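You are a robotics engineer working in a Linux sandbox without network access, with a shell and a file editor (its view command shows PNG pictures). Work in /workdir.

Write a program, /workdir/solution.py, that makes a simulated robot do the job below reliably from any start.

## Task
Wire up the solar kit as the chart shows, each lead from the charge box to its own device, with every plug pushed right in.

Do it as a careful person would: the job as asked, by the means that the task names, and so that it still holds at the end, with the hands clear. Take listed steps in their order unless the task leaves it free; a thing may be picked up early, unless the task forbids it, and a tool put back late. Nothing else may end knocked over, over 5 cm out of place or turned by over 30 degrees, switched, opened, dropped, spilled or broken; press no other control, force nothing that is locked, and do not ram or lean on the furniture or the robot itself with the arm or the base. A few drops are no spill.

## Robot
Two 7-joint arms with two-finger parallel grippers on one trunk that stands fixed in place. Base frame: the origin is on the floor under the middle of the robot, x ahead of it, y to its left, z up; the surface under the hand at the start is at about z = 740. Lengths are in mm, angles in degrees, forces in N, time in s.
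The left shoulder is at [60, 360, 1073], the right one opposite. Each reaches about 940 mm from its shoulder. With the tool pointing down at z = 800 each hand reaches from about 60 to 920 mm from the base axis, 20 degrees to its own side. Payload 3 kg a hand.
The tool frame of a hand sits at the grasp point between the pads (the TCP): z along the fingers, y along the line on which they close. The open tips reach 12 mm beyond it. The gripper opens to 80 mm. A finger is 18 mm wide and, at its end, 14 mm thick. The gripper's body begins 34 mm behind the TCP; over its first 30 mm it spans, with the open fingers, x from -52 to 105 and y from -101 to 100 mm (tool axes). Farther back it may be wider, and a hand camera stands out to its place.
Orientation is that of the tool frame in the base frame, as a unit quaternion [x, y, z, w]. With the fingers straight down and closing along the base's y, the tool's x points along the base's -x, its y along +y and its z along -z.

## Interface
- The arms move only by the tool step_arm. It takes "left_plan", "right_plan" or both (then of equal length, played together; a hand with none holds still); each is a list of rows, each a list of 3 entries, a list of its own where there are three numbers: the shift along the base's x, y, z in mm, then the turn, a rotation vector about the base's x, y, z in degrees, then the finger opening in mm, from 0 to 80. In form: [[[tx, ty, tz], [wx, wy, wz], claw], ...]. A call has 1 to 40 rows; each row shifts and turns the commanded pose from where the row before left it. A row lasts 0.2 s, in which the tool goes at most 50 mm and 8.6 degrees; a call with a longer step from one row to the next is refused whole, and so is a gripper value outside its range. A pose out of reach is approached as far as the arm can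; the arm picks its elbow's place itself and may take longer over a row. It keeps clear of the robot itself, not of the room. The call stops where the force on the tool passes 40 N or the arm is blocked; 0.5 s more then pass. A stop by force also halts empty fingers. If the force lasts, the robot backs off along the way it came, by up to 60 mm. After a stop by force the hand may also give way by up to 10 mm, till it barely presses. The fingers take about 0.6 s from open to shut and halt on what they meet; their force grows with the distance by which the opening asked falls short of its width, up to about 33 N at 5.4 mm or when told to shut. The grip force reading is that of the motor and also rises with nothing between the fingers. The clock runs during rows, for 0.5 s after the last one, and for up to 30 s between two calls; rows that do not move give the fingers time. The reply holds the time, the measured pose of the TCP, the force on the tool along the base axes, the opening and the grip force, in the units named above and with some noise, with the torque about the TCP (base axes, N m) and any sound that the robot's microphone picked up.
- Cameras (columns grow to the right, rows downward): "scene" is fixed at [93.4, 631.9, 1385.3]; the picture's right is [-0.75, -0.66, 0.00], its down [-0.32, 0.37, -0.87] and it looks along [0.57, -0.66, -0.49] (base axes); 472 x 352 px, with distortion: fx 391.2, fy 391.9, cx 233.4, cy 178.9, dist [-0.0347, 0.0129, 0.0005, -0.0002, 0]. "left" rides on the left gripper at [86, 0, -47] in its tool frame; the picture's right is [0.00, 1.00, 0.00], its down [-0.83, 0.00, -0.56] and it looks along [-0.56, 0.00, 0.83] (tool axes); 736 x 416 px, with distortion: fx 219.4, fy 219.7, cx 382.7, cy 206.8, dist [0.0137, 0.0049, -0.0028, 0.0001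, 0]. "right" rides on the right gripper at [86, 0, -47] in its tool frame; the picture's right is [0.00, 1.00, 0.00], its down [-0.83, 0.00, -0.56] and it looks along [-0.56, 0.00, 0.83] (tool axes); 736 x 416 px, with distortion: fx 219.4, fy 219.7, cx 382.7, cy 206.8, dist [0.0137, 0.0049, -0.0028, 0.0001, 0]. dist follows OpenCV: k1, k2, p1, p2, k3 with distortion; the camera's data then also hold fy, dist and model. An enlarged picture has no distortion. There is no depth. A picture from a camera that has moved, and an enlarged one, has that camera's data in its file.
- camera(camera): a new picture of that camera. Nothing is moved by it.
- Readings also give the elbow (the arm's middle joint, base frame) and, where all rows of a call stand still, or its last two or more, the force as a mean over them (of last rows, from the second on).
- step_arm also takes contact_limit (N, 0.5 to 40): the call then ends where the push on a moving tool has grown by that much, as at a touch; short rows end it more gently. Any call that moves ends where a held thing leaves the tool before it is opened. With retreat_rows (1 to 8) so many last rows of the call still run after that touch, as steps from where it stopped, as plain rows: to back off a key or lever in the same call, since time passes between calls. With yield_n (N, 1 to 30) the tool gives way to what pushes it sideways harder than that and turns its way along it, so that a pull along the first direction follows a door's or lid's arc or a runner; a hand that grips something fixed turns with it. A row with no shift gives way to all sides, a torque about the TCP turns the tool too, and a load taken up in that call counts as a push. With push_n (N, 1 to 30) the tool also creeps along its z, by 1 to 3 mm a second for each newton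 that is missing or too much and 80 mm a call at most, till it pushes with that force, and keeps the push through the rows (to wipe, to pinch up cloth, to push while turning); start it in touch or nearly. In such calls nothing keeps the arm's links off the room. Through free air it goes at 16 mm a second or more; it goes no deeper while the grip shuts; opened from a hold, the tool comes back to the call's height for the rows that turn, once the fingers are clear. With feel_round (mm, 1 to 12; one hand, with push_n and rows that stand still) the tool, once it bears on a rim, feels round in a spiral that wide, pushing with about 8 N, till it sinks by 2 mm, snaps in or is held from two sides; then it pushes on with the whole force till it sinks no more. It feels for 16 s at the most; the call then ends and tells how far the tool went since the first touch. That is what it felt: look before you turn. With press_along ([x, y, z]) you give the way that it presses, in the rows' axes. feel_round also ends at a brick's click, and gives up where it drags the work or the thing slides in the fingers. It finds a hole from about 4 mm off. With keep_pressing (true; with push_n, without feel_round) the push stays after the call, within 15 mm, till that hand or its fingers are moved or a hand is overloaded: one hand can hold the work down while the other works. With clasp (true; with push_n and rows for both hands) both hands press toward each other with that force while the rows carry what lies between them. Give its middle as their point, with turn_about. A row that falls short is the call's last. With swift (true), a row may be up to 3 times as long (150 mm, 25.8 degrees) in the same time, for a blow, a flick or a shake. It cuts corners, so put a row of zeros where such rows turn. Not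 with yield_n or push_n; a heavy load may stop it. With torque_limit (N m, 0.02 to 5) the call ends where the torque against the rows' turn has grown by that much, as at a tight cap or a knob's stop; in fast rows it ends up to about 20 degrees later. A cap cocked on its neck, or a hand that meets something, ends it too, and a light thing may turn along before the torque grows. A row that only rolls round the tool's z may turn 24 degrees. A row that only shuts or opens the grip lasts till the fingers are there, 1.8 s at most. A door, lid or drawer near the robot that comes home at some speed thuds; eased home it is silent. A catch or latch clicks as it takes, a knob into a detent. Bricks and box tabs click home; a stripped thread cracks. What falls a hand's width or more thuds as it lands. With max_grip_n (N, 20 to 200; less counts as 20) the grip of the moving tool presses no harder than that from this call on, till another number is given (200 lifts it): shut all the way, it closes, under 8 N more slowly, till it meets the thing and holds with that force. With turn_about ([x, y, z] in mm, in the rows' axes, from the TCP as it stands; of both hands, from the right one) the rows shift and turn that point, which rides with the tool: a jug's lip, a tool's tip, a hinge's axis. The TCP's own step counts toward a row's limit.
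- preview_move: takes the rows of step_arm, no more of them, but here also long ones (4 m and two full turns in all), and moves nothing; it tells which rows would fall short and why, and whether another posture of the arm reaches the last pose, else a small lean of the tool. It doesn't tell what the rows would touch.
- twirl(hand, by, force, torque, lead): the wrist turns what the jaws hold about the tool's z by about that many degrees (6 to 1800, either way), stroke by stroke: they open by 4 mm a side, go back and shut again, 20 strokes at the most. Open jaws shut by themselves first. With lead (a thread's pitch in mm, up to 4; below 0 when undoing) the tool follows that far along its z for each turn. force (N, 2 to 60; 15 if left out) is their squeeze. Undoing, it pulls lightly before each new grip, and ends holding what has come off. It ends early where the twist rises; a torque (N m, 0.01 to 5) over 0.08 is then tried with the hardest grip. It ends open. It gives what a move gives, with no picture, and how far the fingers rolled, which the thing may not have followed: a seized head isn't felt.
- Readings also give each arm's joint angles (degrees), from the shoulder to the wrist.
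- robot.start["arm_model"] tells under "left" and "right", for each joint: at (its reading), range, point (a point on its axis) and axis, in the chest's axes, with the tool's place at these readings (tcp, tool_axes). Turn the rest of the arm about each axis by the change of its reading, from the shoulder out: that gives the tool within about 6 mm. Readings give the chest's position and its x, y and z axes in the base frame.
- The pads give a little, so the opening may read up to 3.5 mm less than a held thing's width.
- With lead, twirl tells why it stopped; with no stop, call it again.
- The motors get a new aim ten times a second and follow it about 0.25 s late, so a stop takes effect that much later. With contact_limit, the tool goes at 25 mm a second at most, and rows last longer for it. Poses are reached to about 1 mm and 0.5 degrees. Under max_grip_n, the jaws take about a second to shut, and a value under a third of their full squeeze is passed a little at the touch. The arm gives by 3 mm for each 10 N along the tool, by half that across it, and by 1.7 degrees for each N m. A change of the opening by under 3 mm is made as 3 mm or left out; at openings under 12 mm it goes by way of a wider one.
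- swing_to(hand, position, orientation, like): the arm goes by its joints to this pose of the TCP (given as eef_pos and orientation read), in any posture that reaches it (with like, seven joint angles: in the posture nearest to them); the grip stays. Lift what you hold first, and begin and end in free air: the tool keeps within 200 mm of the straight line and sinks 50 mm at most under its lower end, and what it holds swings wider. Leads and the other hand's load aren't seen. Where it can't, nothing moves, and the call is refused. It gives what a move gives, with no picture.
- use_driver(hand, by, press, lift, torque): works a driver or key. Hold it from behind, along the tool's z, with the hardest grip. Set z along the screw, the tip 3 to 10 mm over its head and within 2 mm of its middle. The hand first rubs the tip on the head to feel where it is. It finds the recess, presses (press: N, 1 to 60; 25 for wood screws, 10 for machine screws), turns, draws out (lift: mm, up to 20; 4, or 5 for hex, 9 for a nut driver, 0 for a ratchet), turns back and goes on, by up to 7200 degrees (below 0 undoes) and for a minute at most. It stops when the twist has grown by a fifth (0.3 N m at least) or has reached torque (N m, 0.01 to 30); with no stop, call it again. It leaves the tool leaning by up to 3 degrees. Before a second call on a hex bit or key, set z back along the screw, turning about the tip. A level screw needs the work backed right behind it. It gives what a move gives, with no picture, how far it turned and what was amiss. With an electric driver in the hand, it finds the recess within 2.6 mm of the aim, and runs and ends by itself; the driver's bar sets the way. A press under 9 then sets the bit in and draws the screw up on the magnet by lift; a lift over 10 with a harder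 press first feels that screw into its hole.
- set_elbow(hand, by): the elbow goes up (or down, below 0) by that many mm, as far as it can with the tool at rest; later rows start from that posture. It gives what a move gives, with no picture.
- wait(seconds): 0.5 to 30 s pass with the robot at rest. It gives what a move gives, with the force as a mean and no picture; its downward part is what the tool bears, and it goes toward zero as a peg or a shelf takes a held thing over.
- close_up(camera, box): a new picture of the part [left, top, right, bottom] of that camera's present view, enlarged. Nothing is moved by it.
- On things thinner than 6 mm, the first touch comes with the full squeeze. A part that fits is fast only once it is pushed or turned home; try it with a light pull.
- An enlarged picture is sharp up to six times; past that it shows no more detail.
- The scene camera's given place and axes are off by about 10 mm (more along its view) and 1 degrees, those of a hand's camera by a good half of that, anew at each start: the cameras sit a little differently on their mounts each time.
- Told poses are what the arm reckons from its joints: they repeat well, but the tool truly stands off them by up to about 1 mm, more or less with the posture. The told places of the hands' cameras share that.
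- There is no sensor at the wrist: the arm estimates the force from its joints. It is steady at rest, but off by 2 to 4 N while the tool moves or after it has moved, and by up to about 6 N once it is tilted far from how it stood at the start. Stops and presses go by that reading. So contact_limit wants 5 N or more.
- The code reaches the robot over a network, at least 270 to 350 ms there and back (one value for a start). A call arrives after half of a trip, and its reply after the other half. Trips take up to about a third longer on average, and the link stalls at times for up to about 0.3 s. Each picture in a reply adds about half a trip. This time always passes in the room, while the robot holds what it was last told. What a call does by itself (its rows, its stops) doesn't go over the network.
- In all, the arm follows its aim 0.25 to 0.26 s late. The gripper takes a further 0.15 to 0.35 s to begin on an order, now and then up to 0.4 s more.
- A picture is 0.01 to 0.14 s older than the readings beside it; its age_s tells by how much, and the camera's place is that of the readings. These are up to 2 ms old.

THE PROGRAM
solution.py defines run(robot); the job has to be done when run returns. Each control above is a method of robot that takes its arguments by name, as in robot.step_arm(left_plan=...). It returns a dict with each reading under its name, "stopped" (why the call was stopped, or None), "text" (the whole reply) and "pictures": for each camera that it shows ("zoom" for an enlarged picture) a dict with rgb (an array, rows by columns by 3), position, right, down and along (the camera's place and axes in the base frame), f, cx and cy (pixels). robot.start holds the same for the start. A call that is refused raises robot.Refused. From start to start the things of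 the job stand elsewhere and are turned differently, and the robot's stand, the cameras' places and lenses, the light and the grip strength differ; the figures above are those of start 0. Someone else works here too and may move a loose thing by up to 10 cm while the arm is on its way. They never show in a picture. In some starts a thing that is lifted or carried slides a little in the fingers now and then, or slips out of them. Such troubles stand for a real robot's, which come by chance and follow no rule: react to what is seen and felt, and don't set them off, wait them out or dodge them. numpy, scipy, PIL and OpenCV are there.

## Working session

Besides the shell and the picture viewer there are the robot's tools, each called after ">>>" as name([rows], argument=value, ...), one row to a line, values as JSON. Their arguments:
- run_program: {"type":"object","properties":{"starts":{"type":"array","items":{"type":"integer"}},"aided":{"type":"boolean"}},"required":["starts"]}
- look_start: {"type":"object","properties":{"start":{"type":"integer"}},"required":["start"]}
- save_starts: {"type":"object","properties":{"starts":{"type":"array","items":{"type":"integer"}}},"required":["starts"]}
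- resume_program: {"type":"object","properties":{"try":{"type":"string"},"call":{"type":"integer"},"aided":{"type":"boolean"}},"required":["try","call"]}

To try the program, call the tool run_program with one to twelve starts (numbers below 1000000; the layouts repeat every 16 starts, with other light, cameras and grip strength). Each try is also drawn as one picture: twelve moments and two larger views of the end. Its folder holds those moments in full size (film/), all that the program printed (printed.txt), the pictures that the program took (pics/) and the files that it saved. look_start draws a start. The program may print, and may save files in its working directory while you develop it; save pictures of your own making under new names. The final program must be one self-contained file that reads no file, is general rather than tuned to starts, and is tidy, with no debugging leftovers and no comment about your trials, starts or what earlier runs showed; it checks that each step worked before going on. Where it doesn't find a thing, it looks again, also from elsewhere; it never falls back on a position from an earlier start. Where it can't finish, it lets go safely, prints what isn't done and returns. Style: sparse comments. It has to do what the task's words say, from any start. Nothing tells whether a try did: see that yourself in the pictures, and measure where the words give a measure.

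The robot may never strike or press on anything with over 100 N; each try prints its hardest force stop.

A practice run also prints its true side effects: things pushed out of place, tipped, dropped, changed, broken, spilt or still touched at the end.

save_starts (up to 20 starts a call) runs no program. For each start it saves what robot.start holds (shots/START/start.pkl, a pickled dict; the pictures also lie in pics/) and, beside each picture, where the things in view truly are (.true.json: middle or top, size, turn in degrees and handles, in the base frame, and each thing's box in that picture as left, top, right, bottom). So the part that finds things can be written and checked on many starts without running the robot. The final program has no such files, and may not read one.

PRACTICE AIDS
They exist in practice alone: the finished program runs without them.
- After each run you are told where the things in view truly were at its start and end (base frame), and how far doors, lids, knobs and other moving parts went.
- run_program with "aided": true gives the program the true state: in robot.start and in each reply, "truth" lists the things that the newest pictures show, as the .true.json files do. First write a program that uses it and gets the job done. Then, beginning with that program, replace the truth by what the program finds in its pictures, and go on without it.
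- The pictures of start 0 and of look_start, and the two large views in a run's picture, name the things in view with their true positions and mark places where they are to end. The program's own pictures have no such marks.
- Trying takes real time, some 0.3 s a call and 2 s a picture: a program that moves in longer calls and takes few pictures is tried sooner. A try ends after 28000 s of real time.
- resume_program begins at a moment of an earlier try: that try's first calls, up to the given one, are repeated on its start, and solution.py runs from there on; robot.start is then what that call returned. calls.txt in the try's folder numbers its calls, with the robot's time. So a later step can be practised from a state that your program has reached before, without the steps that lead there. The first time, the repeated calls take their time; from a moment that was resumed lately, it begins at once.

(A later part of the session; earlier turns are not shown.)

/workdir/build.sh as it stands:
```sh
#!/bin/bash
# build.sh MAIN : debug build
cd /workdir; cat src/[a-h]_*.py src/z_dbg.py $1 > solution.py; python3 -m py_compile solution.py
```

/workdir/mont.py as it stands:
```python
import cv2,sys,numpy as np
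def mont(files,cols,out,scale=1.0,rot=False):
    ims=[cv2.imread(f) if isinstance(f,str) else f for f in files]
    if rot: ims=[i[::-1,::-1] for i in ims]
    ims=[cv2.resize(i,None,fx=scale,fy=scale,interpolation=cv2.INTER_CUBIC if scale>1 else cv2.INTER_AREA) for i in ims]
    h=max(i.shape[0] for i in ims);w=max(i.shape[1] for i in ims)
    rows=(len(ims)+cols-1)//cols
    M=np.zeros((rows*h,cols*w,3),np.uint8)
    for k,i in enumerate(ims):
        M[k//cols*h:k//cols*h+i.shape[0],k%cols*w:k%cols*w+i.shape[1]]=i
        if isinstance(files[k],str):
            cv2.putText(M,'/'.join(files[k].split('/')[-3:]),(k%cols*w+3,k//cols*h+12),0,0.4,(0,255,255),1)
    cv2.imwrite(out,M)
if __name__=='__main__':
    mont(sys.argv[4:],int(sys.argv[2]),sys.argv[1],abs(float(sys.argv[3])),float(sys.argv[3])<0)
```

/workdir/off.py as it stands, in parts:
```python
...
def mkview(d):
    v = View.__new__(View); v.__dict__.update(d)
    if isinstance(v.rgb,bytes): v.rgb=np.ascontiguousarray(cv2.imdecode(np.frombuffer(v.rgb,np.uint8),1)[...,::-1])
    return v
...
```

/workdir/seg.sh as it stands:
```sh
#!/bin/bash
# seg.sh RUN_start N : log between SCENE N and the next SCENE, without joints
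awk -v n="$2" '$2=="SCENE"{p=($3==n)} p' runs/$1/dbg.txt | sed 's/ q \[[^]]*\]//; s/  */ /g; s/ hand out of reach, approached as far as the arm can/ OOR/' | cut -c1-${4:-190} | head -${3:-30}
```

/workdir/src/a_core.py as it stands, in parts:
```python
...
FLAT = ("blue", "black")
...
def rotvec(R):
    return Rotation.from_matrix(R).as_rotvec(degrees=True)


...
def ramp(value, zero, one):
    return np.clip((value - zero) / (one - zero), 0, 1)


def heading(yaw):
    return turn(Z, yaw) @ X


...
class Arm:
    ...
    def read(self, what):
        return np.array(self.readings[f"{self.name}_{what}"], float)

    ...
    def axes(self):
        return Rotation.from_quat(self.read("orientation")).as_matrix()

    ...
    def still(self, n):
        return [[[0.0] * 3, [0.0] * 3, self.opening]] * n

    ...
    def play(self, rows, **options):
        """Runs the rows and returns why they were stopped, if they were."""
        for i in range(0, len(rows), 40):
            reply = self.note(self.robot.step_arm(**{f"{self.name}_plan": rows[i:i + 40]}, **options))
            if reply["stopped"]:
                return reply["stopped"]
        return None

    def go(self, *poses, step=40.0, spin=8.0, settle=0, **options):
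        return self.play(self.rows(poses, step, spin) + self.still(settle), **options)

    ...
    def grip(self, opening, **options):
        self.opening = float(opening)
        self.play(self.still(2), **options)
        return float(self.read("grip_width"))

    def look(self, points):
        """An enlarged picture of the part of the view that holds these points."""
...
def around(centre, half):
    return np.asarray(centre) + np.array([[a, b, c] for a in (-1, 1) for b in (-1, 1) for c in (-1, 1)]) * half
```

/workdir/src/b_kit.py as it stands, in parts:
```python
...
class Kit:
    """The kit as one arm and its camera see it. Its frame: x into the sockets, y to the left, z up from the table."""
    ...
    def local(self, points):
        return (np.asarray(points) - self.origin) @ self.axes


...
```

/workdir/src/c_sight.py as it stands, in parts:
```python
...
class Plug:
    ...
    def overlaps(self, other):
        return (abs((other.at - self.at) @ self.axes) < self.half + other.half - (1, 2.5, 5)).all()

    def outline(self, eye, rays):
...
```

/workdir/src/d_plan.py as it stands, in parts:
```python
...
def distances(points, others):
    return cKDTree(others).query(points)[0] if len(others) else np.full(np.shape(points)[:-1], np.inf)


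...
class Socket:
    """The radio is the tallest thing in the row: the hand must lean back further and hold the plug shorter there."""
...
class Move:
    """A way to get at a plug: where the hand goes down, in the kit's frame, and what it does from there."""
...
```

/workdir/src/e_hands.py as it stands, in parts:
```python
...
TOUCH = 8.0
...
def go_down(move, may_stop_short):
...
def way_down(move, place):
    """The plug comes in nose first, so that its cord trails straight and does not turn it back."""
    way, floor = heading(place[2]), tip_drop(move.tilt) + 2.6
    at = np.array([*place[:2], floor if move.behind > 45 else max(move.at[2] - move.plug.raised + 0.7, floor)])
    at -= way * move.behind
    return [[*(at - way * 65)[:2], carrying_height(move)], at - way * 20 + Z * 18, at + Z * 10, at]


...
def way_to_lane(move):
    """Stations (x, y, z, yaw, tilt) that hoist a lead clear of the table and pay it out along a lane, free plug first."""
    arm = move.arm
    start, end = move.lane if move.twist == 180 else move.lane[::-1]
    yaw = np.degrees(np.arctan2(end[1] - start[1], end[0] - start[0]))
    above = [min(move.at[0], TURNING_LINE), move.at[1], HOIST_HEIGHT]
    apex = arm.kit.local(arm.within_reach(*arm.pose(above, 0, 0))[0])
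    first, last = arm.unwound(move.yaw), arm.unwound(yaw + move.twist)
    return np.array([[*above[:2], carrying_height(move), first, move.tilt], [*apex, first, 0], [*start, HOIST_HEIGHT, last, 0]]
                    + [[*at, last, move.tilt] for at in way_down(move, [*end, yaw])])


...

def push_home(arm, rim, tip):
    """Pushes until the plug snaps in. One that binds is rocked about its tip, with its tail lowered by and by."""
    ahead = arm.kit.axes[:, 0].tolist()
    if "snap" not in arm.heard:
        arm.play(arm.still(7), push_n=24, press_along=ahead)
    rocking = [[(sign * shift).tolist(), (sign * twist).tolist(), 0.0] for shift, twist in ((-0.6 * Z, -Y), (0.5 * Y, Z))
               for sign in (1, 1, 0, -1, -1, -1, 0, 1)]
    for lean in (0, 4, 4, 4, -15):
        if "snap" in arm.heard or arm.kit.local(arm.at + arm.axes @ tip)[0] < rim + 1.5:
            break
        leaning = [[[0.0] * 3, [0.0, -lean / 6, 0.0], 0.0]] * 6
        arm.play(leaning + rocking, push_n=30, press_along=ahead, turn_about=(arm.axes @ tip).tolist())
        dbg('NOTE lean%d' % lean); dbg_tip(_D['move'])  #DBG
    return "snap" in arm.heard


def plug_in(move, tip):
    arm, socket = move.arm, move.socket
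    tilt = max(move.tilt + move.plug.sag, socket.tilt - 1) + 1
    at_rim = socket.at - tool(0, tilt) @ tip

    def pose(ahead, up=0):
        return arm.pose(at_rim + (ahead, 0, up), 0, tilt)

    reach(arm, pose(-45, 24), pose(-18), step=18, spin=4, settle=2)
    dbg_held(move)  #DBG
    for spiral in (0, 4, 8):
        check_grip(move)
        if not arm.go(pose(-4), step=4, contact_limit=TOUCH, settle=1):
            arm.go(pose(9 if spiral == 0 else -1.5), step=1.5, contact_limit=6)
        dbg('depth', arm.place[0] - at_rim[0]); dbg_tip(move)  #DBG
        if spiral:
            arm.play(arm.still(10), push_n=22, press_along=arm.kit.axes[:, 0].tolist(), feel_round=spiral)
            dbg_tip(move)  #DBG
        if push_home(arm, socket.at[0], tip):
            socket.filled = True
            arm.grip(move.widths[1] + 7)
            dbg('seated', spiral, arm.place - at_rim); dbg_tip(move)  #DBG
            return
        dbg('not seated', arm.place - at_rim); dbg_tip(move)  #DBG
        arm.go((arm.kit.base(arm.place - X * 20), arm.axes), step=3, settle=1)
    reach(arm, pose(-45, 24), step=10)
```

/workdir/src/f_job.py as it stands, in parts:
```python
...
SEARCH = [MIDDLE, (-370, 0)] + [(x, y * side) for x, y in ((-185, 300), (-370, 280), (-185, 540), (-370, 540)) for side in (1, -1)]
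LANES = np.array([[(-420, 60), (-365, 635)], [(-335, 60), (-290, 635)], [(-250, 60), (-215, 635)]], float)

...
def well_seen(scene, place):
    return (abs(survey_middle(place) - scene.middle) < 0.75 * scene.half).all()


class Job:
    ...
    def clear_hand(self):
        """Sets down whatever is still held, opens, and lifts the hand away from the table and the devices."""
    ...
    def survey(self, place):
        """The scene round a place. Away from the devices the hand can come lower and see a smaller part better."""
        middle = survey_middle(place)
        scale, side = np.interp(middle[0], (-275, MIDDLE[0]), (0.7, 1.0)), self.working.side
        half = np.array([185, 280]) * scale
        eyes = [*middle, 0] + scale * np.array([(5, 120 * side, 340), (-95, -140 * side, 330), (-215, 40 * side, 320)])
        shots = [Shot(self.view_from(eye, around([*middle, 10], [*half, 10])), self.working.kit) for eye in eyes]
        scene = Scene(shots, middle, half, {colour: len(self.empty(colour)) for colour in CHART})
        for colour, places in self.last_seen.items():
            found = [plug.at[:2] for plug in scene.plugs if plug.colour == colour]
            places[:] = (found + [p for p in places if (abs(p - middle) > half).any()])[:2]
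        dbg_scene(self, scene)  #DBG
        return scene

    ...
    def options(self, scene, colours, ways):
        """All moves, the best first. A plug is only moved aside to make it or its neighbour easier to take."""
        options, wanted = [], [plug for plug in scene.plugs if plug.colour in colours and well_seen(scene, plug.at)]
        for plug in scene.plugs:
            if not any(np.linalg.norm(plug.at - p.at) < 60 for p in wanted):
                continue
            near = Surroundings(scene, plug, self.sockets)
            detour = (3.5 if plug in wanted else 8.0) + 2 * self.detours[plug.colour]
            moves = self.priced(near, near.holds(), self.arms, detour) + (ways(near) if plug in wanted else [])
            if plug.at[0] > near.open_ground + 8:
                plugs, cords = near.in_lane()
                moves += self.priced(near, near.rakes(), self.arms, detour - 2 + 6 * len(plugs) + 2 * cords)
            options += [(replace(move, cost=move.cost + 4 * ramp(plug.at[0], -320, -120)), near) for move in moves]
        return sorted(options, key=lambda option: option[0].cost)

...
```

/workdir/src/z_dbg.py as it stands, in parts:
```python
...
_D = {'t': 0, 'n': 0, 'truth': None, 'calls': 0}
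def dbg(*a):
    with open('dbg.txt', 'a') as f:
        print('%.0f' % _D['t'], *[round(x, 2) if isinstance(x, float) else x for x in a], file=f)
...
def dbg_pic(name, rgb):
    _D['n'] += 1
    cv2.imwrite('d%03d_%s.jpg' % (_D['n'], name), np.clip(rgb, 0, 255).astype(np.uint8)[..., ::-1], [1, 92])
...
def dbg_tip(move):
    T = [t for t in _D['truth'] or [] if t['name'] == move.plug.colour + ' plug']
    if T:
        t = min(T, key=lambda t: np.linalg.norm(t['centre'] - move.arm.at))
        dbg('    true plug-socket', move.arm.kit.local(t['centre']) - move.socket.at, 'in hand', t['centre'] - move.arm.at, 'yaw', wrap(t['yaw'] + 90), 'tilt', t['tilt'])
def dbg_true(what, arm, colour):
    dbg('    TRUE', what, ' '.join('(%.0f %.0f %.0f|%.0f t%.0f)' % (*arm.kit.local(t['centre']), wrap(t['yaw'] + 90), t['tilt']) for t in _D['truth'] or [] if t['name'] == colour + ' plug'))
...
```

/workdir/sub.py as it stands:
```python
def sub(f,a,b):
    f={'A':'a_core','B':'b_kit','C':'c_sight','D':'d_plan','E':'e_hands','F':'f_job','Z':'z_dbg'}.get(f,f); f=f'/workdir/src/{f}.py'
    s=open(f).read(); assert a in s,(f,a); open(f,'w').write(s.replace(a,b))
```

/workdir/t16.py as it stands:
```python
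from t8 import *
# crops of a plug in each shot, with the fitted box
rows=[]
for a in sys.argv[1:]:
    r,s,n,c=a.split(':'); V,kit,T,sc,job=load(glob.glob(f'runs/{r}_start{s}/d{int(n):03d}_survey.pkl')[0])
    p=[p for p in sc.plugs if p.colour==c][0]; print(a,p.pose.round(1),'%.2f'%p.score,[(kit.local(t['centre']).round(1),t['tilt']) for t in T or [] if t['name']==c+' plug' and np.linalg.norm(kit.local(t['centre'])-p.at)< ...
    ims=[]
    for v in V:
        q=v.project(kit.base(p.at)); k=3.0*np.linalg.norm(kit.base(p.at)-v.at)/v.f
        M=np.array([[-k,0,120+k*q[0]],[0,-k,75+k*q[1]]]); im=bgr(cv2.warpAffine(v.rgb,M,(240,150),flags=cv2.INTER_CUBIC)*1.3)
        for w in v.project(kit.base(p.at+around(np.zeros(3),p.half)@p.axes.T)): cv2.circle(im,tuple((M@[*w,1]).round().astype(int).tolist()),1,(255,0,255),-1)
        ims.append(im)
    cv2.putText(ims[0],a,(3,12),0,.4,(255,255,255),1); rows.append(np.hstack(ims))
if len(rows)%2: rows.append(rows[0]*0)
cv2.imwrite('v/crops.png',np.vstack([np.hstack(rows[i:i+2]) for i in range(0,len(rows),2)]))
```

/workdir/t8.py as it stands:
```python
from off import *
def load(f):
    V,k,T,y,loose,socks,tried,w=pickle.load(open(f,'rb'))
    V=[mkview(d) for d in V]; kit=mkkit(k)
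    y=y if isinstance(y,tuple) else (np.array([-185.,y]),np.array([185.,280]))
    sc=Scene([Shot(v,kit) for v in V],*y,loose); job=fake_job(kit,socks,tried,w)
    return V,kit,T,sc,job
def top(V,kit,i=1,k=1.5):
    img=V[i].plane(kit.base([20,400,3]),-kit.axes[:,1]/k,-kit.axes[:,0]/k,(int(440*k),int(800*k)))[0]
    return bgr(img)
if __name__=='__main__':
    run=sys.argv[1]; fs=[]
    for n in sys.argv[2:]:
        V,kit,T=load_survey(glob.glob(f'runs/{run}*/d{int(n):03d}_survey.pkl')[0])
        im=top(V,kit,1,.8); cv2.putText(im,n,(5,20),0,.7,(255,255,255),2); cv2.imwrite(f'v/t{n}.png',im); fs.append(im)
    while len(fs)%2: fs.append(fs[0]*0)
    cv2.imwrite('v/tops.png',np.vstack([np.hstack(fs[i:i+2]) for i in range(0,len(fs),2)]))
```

```bash
cd /workdir && grep -h -B4 "held up" runs/016_start5[58]/dbg.txt | grep -v "SCENE\|MOVE\|TROUBLE" | sed 's/  */ /g; s/ hand out of reach, approached as far as the arm can/ OOR/' | cut -c1-230 | head -16; ./seg.sh 016_start55 29 7; grep "SCENE\|MOVE" runs/016_start58/dbg.txt | tail -7 | cut -c1-170
```

```text
828 mv r [-294.3 -603.4 40.7] y-78 t27.8 w 27.2 F [-1 0 1] q [ 36 36 -54 148 -40 -3 109] 
830 mv r [-295. -604.2 16. ] y-78 t28.3 w 27.2 F [-1 0 0] q [ 35 42 -50 149 -24 -8 98] 
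832 mv r [-294.8 -604. 16. ] y-78 t28.3 w 17.4 F [-1 0 0] q [ 35 42 -50 149 -24 -8 99] 
834 mv r [-296.4 -598. 57.6] y-78 t27.6 w 0.0 F [0 0 1] q [ 41 33 -56 152 -25 -2 96] stopped in row 5 (right hand): the held thing left the tool
--
992 mv r [-370.4 -619.9 313.2] y0 t0.2 w 80.0 F [-1 0 0] q [ -8 -28 -21 148 -11 59 -20] 
996 mv r [-391. -593.8 115.3] y-78 t18.0 w 27.1 F [0 0 0] q [-49 -4 18 164 -61 13 106] 
998 mv r [-390.9 -594.4 106.1] y-78 t20.9 w 27.1 F [1 0 1] q [-50 -1 18 162 -74 15 118] right OOR: row 2 (row 2: joint 7 at its end (1 is at the shoulder); short by 9.0 mm and 3.0 degrees)
--
1013 mv r [-390.7 -594.3 115.8] y-78 t17.8 w 27.2 F [ 0 -1 0] q [-61 -4 30 165 -58 13 102] 
1014 mv r [-391.2 -594.5 106.6] y-78 t21.0 w 27.2 F [-1 0 1] q [-63 -1 31 162 -75 14 119] right OOR: row 2 (row 2: joint 7 at its end (1 is at the shoulder); short by 9.0 mm and 3.0 degrees)
--
918 mv r [-363.7 -625.6 115.7] y-85 t18.0 w 22.8 F [-1 4 -1] q [-39 -4 0 165 -62 15 107] 
919 mv r [-362.8 -624.9 105.7] y-84 t20.9 w 22.8 F [-1 4 0] q [-39 -1 2 163 -75 16 119] right OOR: row 2 (row 2: joint 7 at its end (1 is at the shoulder); short by 13.0 mm and 3.0 degrees)
--
934 mv r [-362.1 -625.4 115.9] y-85 t18.1 w 22.8 F [0 1 0] q [-41 -4 4 164 -60 15 106] 
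1023 SCENE 29 at -385,-540 found 2 of 4 cpu 32 bla(-388 -606 6|-79) bla(-393 -576 6|-83)?0.44/0.22
1023 MOVE plug in black right [-394.3 -564.9 16.1] yaw -83 tilt 31 open 27 behind 11 cost 0.0 radio
1030 mv r [-392.8 -564.4 114.5] y-82 t18.0 w 27.3 F [ 0 -1 0] 
1034 mv r [-395.1 -564.5 39.6] y-83 t30.8 w 27.3 F [0 0 1] 
1037 mv r [-393.9 -565.2 16.7] y-83 t31.0 w 27.3 F [ 0 -1 0] 
1038 mv r [-394. -565.1 16.8] y-82 t30.9 w 2.2 F [ 0 -1 0] 
1040 mv r [-394. -565.1 16.8] y-82 t30.9 w 27.2 F [ 0 -1 0] 
1107 SCENE 32 at -385,75 found 1 of 2 cpu 34 yel(-399 76 7|-92)
1107 MOVE plug in yellow left [-398.9   84.4   16. ] yaw -92 tilt 28 open 23 behind 8 cost 0.0 charge box
1159 SCENE 34 at -185,0 found 0 of 1 cpu 34 
1167 SCENE 35 at -370,0 found 0 of 1 cpu 35 
1179 SCENE 36 at -185,300 found 1 of 1 cpu 35 yel(-330 476 7|110)
1190 SCENE 37 at -329,475 found 1 of 1 cpu 36 yel(-330 476 8|109)
1190 MOVE plug in yellow left [-327.8  468.3   17.1] yaw 109 tilt 25 open 23 behind 8 cost 0.0 panel
```

```bash
cd /workdir
python3 - <<'E'
import glob,re,numpy as np
np.set_printoptions(precision=1,suppress=True)
R={}
for d in sorted(glob.glob('runs/016*')):
    L=open(d+'/dbg.txt').read().split('\n'); first=False
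    for i,l in enumerate(L):
        w=l.split()
        if len(w)<2: continue
        if w[1]=='MOVE': col=w[4]; arm=w[5]; first=True
        if w[1]=='depth' and first and 'true plug' in L[i+1]:
            first=False; p=np.array(re.search(r'socket \[(.*?)\]',L[i+1])[1].split(),float); m=L[i+1].split(); t=float(m[-1])-90; y=(float(m[-3])+45)%90-45
            s=next((x for x in L[i:i+60] if ' seated ' in x and 'not' not in x),None); j=L.index(s); q=np.array(re.search(r'socket \[(.*?)\]',L[j+1])[1].split(),float)
            R.setdefault(col,[]).append([float(w[2]),p[0]+25.5,p[1]-q[1],p[2]-q[2],t,y,float(L[j+1].split()[-1])-90])
for c,a in R.items(): a=np.array(a); print(c,len(a),'depth,true depth,y,z,noseup,yaw,seated noseup',a.mean(0),a.std(0))
E
grep -n "" runs/016_start56/calls.txt | sed -n '1,3p'; awk '{print}' runs/016_start56/calls.txt | grep -n -m12 -E " 5(2[6-9]|3[0-9])\.[0-9]" | cut -c1-100; awk '$1>520 && $1<548' runs/016_start56/dbg.txt | cut -c1-80
```

```text
white 24 depth,true depth,y,z,noseup,yaw,seated noseup [ 2.4  3.4 -0.  -0.6  1.9  1.   1.3] [1.6 1.2 0.  0.7 1.6 3.7 1.1]
red 22 depth,true depth,y,z,noseup,yaw,seated noseup [ 2.6  3.3 -0.  -0.3  1.2 -0.1  0.5] [1.6 1.5 0.  0.4 1.1 0.5 0.9]
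black 22 depth,true depth,y,z,noseup,yaw,seated noseup [ 3.1  4.   0.1  0.3 -1.5  0.1 -0.9] [1.5 1.5 0.2 0.7 2.9 0.5 2. ]
yellow 22 depth,true depth,y,z,noseup,yaw,seated noseup [ 2.1  3.4 -0.   0.  -0.   0.  -0.4] [1.7 1.4 0.  0.7 2.3 0.6 1.8]
green 22 depth,true depth,y,z,noseup,yaw,seated noseup [ 3.5  4.3 -0.   0.   0.4 -1.   0. ] [1.8 1.7 0.2 0.4 1.3 3.2 1. ]
1:1 3.2 s step_arm
2:2 5.7 s step_arm
3:3 6.0 s close_up
206:206 526.0 s step_arm
207:207 528.3 s step_arm
208:208 530.6 s step_arm
209:209 534.7 s step_arm
521   mv l [-27.4  19.3  60.4] y0 t28.5 w 13.2 F [-23   7   4] q [ 65  57 -35  9
526   mv l [-22.2  19.7  61.7] y0 t28.4 w 13.5 F [-29   6   8] q [ 65  57 -35  9
526 NOTE lean0
526     true plug-socket [-14.9  -0.    0.7] in hand [ 7.3  0.3 -9. ] yaw 0.0 ti
528   mv l [-22.2  19.8  61.7] y0 t28.4 w 22.5 F [ 0 -1  0] q [ 65  57 -35  96  
528 seated 0 [10.8 -0.2  1. ]
528     true plug-socket [-14.9  -0.    0.7] in hand [ 7.3  0.2 -9. ] yaw 0.0 ti
531   mv l [-135.6   19.5  168.7] y0 t29.1 w 22.5 F [ 1 -2  0] q [ 90  37 -52 12
535   mv l [-320.   579.1  315.1] y0 t-0.0 w 22.5 F [ 0 -2  0] q [ 112   33 -143
540   mv l [-320.4  580.2  313.2] y0 t-0.0 w 22.5 F [ 0 -3  0] q [ -8 -28 -20 14
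542   mv r [-150.5 -653.1  233.7] y-0 t-22.1 w 79.8 F [ 0 -1  3] q [-22  26  -8 
545   mv r [-225.6 -418.   238.2] y-0 t-8.9 w 79.8 F [2 0 1] q [-11  -6   0 139 
547   mv r [-324.2 -581.   246.1] y0 t2.3 w 79.8 F [0 0 2] q [-22 -17 -16 151  -
547 SCENE 11 at -215,-540 found 3 of 10 cpu 21 gre(-364 -607 9|-92) blu(-297 -60
547 MOVE plug in black right [-213.9 -627.7   16.3] yaw -92 tilt 34 open 27 behi
```

```bash
cd /workdir && python3 - <<'E'
from sub import sub
sub('C','''        return (abs((other.at - self.at) @ self.axes) < self.half + other.half - (1, 2.5, 5)).all()
''','''        ends = 16 * abs(self.axes[:, 0] @ other.axes[:, 0])
        return (abs((other.at - self.at) @ self.axes) < self.half + other.half + (ends, -2.5, -5)).all()
''')
sub('F','''            options += [(replace(move, cost=move.cost + 4 * ramp(plug.at[0], -320, -120)), near) for move in moves]
''','''            later = 4 * ramp(plug.at[0], -320, -120) + 3 * ramp(plug.score, 0.56, 0.44)
            options += [(replace(move, cost=move.cost + later), near) for move in moves]
''')
sub('F','''            places[:] = (found + [p for p in places if (abs(p - middle) > half).any()])[:2]
''','''            places[:] = found + [p for p in places if not well_seen(scene, p) and distances(p, found) > 80]
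''')
sub('F','[[(-420, 60), (-365, 635)], [(-335, 60), (-290, 635)], [(-250, 60), (-215, 635)]]','[[(-420, 60), (-340, 635)], [(-335, 60), (-265, 635)], [(-250, 60), (-190, 635)]]')
sub('E','''    yaw = np.degrees(np.arctan2(end[1] - start[1], end[0] - start[0]))
''','''    yaw = 0.87 * np.degrees(np.arctan2(end[1] - start[1], end[0] - start[0]))
''')
sub('E','''floor if move.behind > 45 else max(move.at[2] - move.plug.raised + 0.7, floor)])''','''floor if move.behind > 45 else max(move.at[2] + min(5.5 - move.plug.raised, 1.8), floor)])''')
sub('E','''    tilt = max(move.tilt + move.plug.sag, socket.tilt - 1) + 1
''','''    tilt = max(move.tilt + move.plug.sag, socket.tilt - 2) + (socket.colour in FLAT)
''')
s=open('src/e_hands.py').read()
a=s.index('def push_home'); b=s.index('def plug_in')
s=s[:a]+'''def push_home(arm, rim, tip):
    """Pushes until the plug snaps in. One that binds is rocked about its tip, with its tail at several heights."""
    def depth():
        return arm.kit.local(arm.at + arm.axes @ tip)[0] - rim

    ahead = arm.kit.axes[:, 0].tolist()
    if "snap" not in arm.heard:
        arm.play(arm.still(7), push_n=24, press_along=ahead)
    rocking = [[(sign * shift).tolist(), (sign * twist).tolist(), 0.0] for shift, twist in ((-0.5 * Z, -Y), (0.4 * Y, Z))
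               for sign in (1, 0.5, -0.5, -1, -1, -0.5, 0.5, 1)]
    for lean in np.diff((0, 0, 4, 8, 12) if depth() < 4.5 else (0, 0, -4, 3, 7)):
        if "snap" in arm.heard or depth() < 1.5:
            break
        leaning = [[[0.0] * 3, [0.0, -float(np.sign(lean)), 0.0], 0.0]] * abs(lean)
        arm.play(arm.still(3) + leaning + rocking, push_n=29, press_along=ahead, turn_about=(arm.axes @ tip).tolist())
        dbg('NOTE lean%d' % lean); dbg_tip(_D['move'])  #DBG
    return "snap" in arm.heard


'''+s[b:]
open('src/e_hands.py','w').write(s)
E
cat > mkres.py <<'E'
# mkres.py RUN_start SCENE_N body.py : main that rebuilds the job as it was at that survey
from off import *
import re
d='runs/'+sys.argv[1]; n=int(sys.argv[2]); K={}
for f in sorted(glob.glob(d+'/d*survey.pkl')):
    V,k,T,y,loose,socks,tried,w=pickle.load(open(f,'rb')); v=mkview(V[0])
    K[w]=(k['middle'].tolist(),float(k['yaw']),[*(v.told_axes.T@(v.at-v.told_at)).tolist(),*rotvec(v.told_axes.T@v.axes).tolist()])
    if int(f[-14:-11])==n: S=[(c,o,a.tolist(),bool(fl)) for c,o,a,fl in socks]; W=w
open('src/r1.py','w').write(f'''def resumed(robot):
    robot.start['arm_model'] = {{'left': {{'point': [[60, 360, 0]]}}, 'right': {{'point': [[60, -360, 0]]}}}}
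    robot.start['pictures'] = {{n: robot.camera(camera=n)['pictures'][n] for n in ('left', 'right')}}
    robot.start.setdefault('chest position', [0, 0, 1073])
    job = Job(robot)
    for arm in job.arms:
        m, yaw, e = {K}[arm.name]
        arm.kit, arm.mount_error = Kit(np.array(m), yaw), np.array(e)
    job.sockets = [Socket(c, o, np.array(a), f) for c, o, a, f in {S}]
    job.working = job.arms[{W=='right'}]
    return job
'''+open(sys.argv[3]).read())
E
cat > src/x7.py <<'E'
def run(robot):
    job = resumed(robot)
    arm = job.working
    for place, hows in (((-215, -540), ('up', 'up-', 'press')), ((-250, -80), ('press', 'press-', 'up'))):
        for how in hows:
            scene = job.survey(place)
            plug = max((p for p in scene.plugs if p.colour == 'black'), key=lambda p: p.score)
            dbg_true('before', arm, 'black')
            move = Move('lay aside', plug, np.array([*plug.at[:2], 16.]), plug.yaw, 0, 30, 0, arm=arm)
            go_down(move, 5)
            w = arm.grip(0)
            print(how, 'width', w)
            side = heading(move.yaw + 90) * (-1 if how[-1] == '-' else 1)
            at = arm.place * (1, 1, 0) + Z * 12
            arm.grip(44)
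            if w > 14:
                job.clear_hand()
                break
            P = lambda a, z: arm.pose(at + side * a + Z * z, move.yaw, 0)
            if how[:2] == 'up':
                for a, z in ((15, 13), (20, 17), (26, 19.5), (36, 18.5)):
                    arm.go(P(a, z), contact_limit=TOUCH)
                    dbg_pic(how, arm.look(around(arm.at - Z * 20, (35, 35, 20))).rgb)
            else:
                arm.go(P(0, 23), P(24.5, 23), P(24.5, 19), contact_limit=TOUCH)
                dbg_pic(how, arm.look(around(arm.at - Z * 20, (35, 35, 20))).rgb)
                arm.play(arm.still(4) + [[(arm.kit.axes @ side * 2.5).tolist(), [0, 0, 0], 44]] * 8, push_n=6)
                dbg_pic(how, arm.look(around(arm.at - Z * 20, (35, 35, 20))).rgb)
            job.clear_hand()
E
python3 mkres.py 016_start56 11 src/x7.py && ./build.sh src/r1.py; sed -n 210,211p runs/016_start56/calls.txt
```

```text
210 540.3 s swing_to
211 542.3 s step_arm
```

>>> resume_program(try="016_start56", call=210, aided=true)

```text
start 56: the program crashed; ended at 618 s after 43 calls; force stops 0; side effects: solar green lead a is still touched; picture: runs/017_start56/film.png
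truly, at the start (base frame, mm): yellow lead middle [571.0, -316.0, 743.0]; yellow plug middle [495.0, -180.0, 747.0], turned 23.0 degrees; yellow plug middle [526.0, -167.0, 747.0], turned 23.0 degrees; red lead middle [623.0, 208.0, 744.0]; red plug middle [640.0, 52.0, 748.0], turned -171.0 degrees; red plug middle [669.0, 61.0, 747.0], turned -168.0 degrees; white lead middle [673.0, -329.0, 743.0]; white plug middle [630.0, -182.0, 747.0], turned 14.0 degrees; white plug middle [663.0, -174.0, 747.0], turned 14.0 degrees; green lead middle [542.0, 68.0, 744.0]; green plug middle [435.0, -46.0, 747.0], turned 143.0 degrees; green plug middle [463.0, -66.0, 747.0], turned 143.0 degrees; black lead middle [640.0, 135.0, 743.0]; black plug middle [625.0, -20.0, 746.0], turned -180.0 degrees; black plug middle [659.0, -19.0, 746.0], turned -179.0 degrees; blue lead middle [638.0, -240.0, 742.0]
truly, at the end (base frame, mm): yellow lead middle [323.0, 328.0, 743.0]; yellow plug middle [355.0, 605.0, 749.0], turned -5.0 degrees; yellow plug middle [317.0, 48.0, 747.0], turned 178.0 degrees; red lead middle [389.0, 310.0, 744.0]; red plug middle [385.0, 31.0, 749.0], turned 176.0 degrees; red plug middle [423.0, 590.0, 747.0], turned -4.0 degrees; white lead middle [562.0, 96.0, 758.0]; white plug middle [705.0, 170.0, 792.0], turned -90.0 degrees; white plug middle [705.0, -10.0, 792.0], turned -90.0 degrees; green lead middle [415.0, -362.0, 743.0]; green plug middle [501.0, -90.0, 747.0], turned -19.0 degrees; black lead middle [501.0, -378.0, 747.0]; black plug middle [471.0, -97.0, 749.0], turned -98.0 degrees; blue lead middle [383.0, -366.0, 743.0]; blue plug middle [396.0, -94.0, 746.0], turned -2.0 degrees
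up width 11.5
up- width 17.2
Traceback (most recent call last):
  File "solution.py", line 1318, in run
    go_down(move, 5)
    ~~~~~~~^^^^^^^^^
  File "solution.py", line 846, in go_down
    raise Trouble("something lies under the fingers")
<run_path>.Trouble: something lies under the fingers
```

```bash
cd /workdir; sed 's/ q \[[^]]*\]//; s/  */ /g' runs/017_start56/dbg.txt | grep -v "w 79\|w 80" | cut -c1-170; ls runs/017_start56; python3 mont.py v/m.png 4 -0.42 runs/017_start56/d*up.jpg; python3 t16.py 017:56:7:black
```

```text
549 SCENE 1 at -215,-540 found 3 of 10 cpu 2 gre(-364 -607 10|-92) blu(-297 -607 7|-80) bla(-215 -638 8|-96)
549 TRUE before (-214 -637 10|-170 t90) (-248 -68 11|-6 t87)
557 mv r [-215. -638.8 114.8] y-96 t0.0 w 30.5 F [-1 -1 3] 
559 mv r [-215.2 -638. 39.4] y-96 t0.0 w 30.5 F [0 0 2] 
561 mv r [-214.5 -638.7 16.1] y-96 t-0.2 w 30.5 F [ 0 -1 2] 
563 mv r [-214.6 -638.6 16. ] y-96 t-0.2 w 11.5 F [ 0 -1 2] 
564 mv r [-214.1 -638.5 16.1] y-96 t-0.2 w 44.5 F [ 0 -1 1] 
566 mv r [-200.1 -640.3 24.8] y-96 t0.0 w 44.5 F [-2 -1 2] 
567 mv r [-195. -639.9 28.6] y-96 t0.0 w 44.5 F [-2 0 2] 
569 mv r [-188. -642.1 32.2] y-96 t0.0 w 44.5 F [-2 -1 1] 
571 mv r [-179.5 -642.2 30. ] y-96 t-0.2 w 44.5 F [-1 0 0] 
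573 mv r [-179. -642. 170.2] y-96 t-0.1 w 44.5 F [ 1 -2 2] 
582 SCENE 6 at -215,-540 found 3 of 10 cpu 4 gre(-364 -607 9|-92) blu(-297 -607 6|-80) bla(-197 -633 6|-91)
582 TRUE before (-197 -633 7|89 t90) (-248 -68 10|-8 t88)
589 mv r [-197.6 -632.7 115.5] y-91 t-0.3 w 30.5 F [-1 -1 0] 
591 mv r [-197.7 -633.8 39.8] y-91 t0.1 w 30.5 F [-1 0 2] 
593 mv r [-197.2 -633.1 15.9] y-91 t0.1 w 30.5 F [1 1 3] 
595 mv r [-197.3 -633.1 16.1] y-91 t0.1 w 17.2 F [1 1 3] 
597 mv r [-197.2 -633.1 16. ] y-91 t0.1 w 44.2 F [1 1 3] 
599 mv r [-197.4 -632.6 170.1] y-91 t0.2 w 44.2 F [-1 -1 2] 
607 SCENE 7 at -250,-80 found 4 of 10 cpu 5 red(-335 60 9|-93) gre(-219 -61 7|70) blu(-324 -65 6|89) bla(-246 -69 10|85)?0.51/0.21
607 TRUE before (-197 -633 7|89 t90) (-248 -68 10|-8 t88)
614 mv r [-246.5 -70.4 114.8] y85 t0.4 w 30.0 F [-1 0 1] 
616 mv r [-246. -67.6 39.7] y85 t-0.2 w 30.0 F [0 0 2] 
618 mv r [-245.2 -68.8 27.4] y85 t-0.2 w 30.0 F [0 0 6] stopped in row 7 (right hand): TOUCH
calls.txt
d001_survey.pkl
d002_up.jpg
d003_up.jpg
d004_up.jpg
d005_up.jpg
d006_survey.pkl
d007_survey.pkl
dbg.txt
film
film.png
pics
printed.txt
solution.py
017:56:7:black [-246.   -68.8   10.7   85.5    0.4    3.2] 0.51 [(array([-247.8,  -67.8,   10. ]), 88)]
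```

View /workdir/v/m.png

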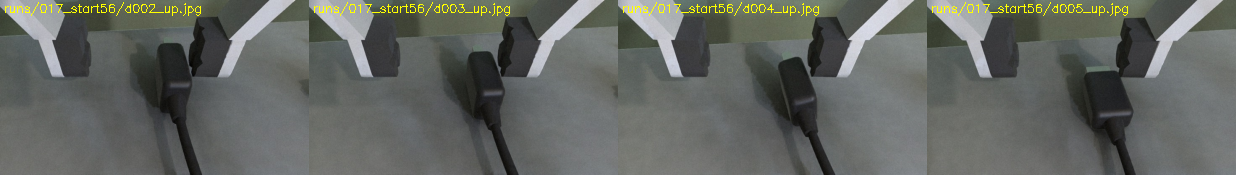

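View /workdir/v/crops.png

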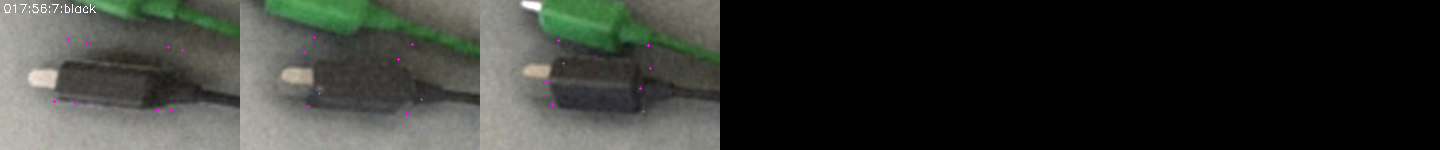

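```bash
cd /workdir; sed -i 's/def top(V,kit,i=1,k=1.5):/def top(V,kit,i=1,k=1.5):/' t8.py; python3 t8.py 016_start56 2 3 4 5
```

```text
(no output)
```

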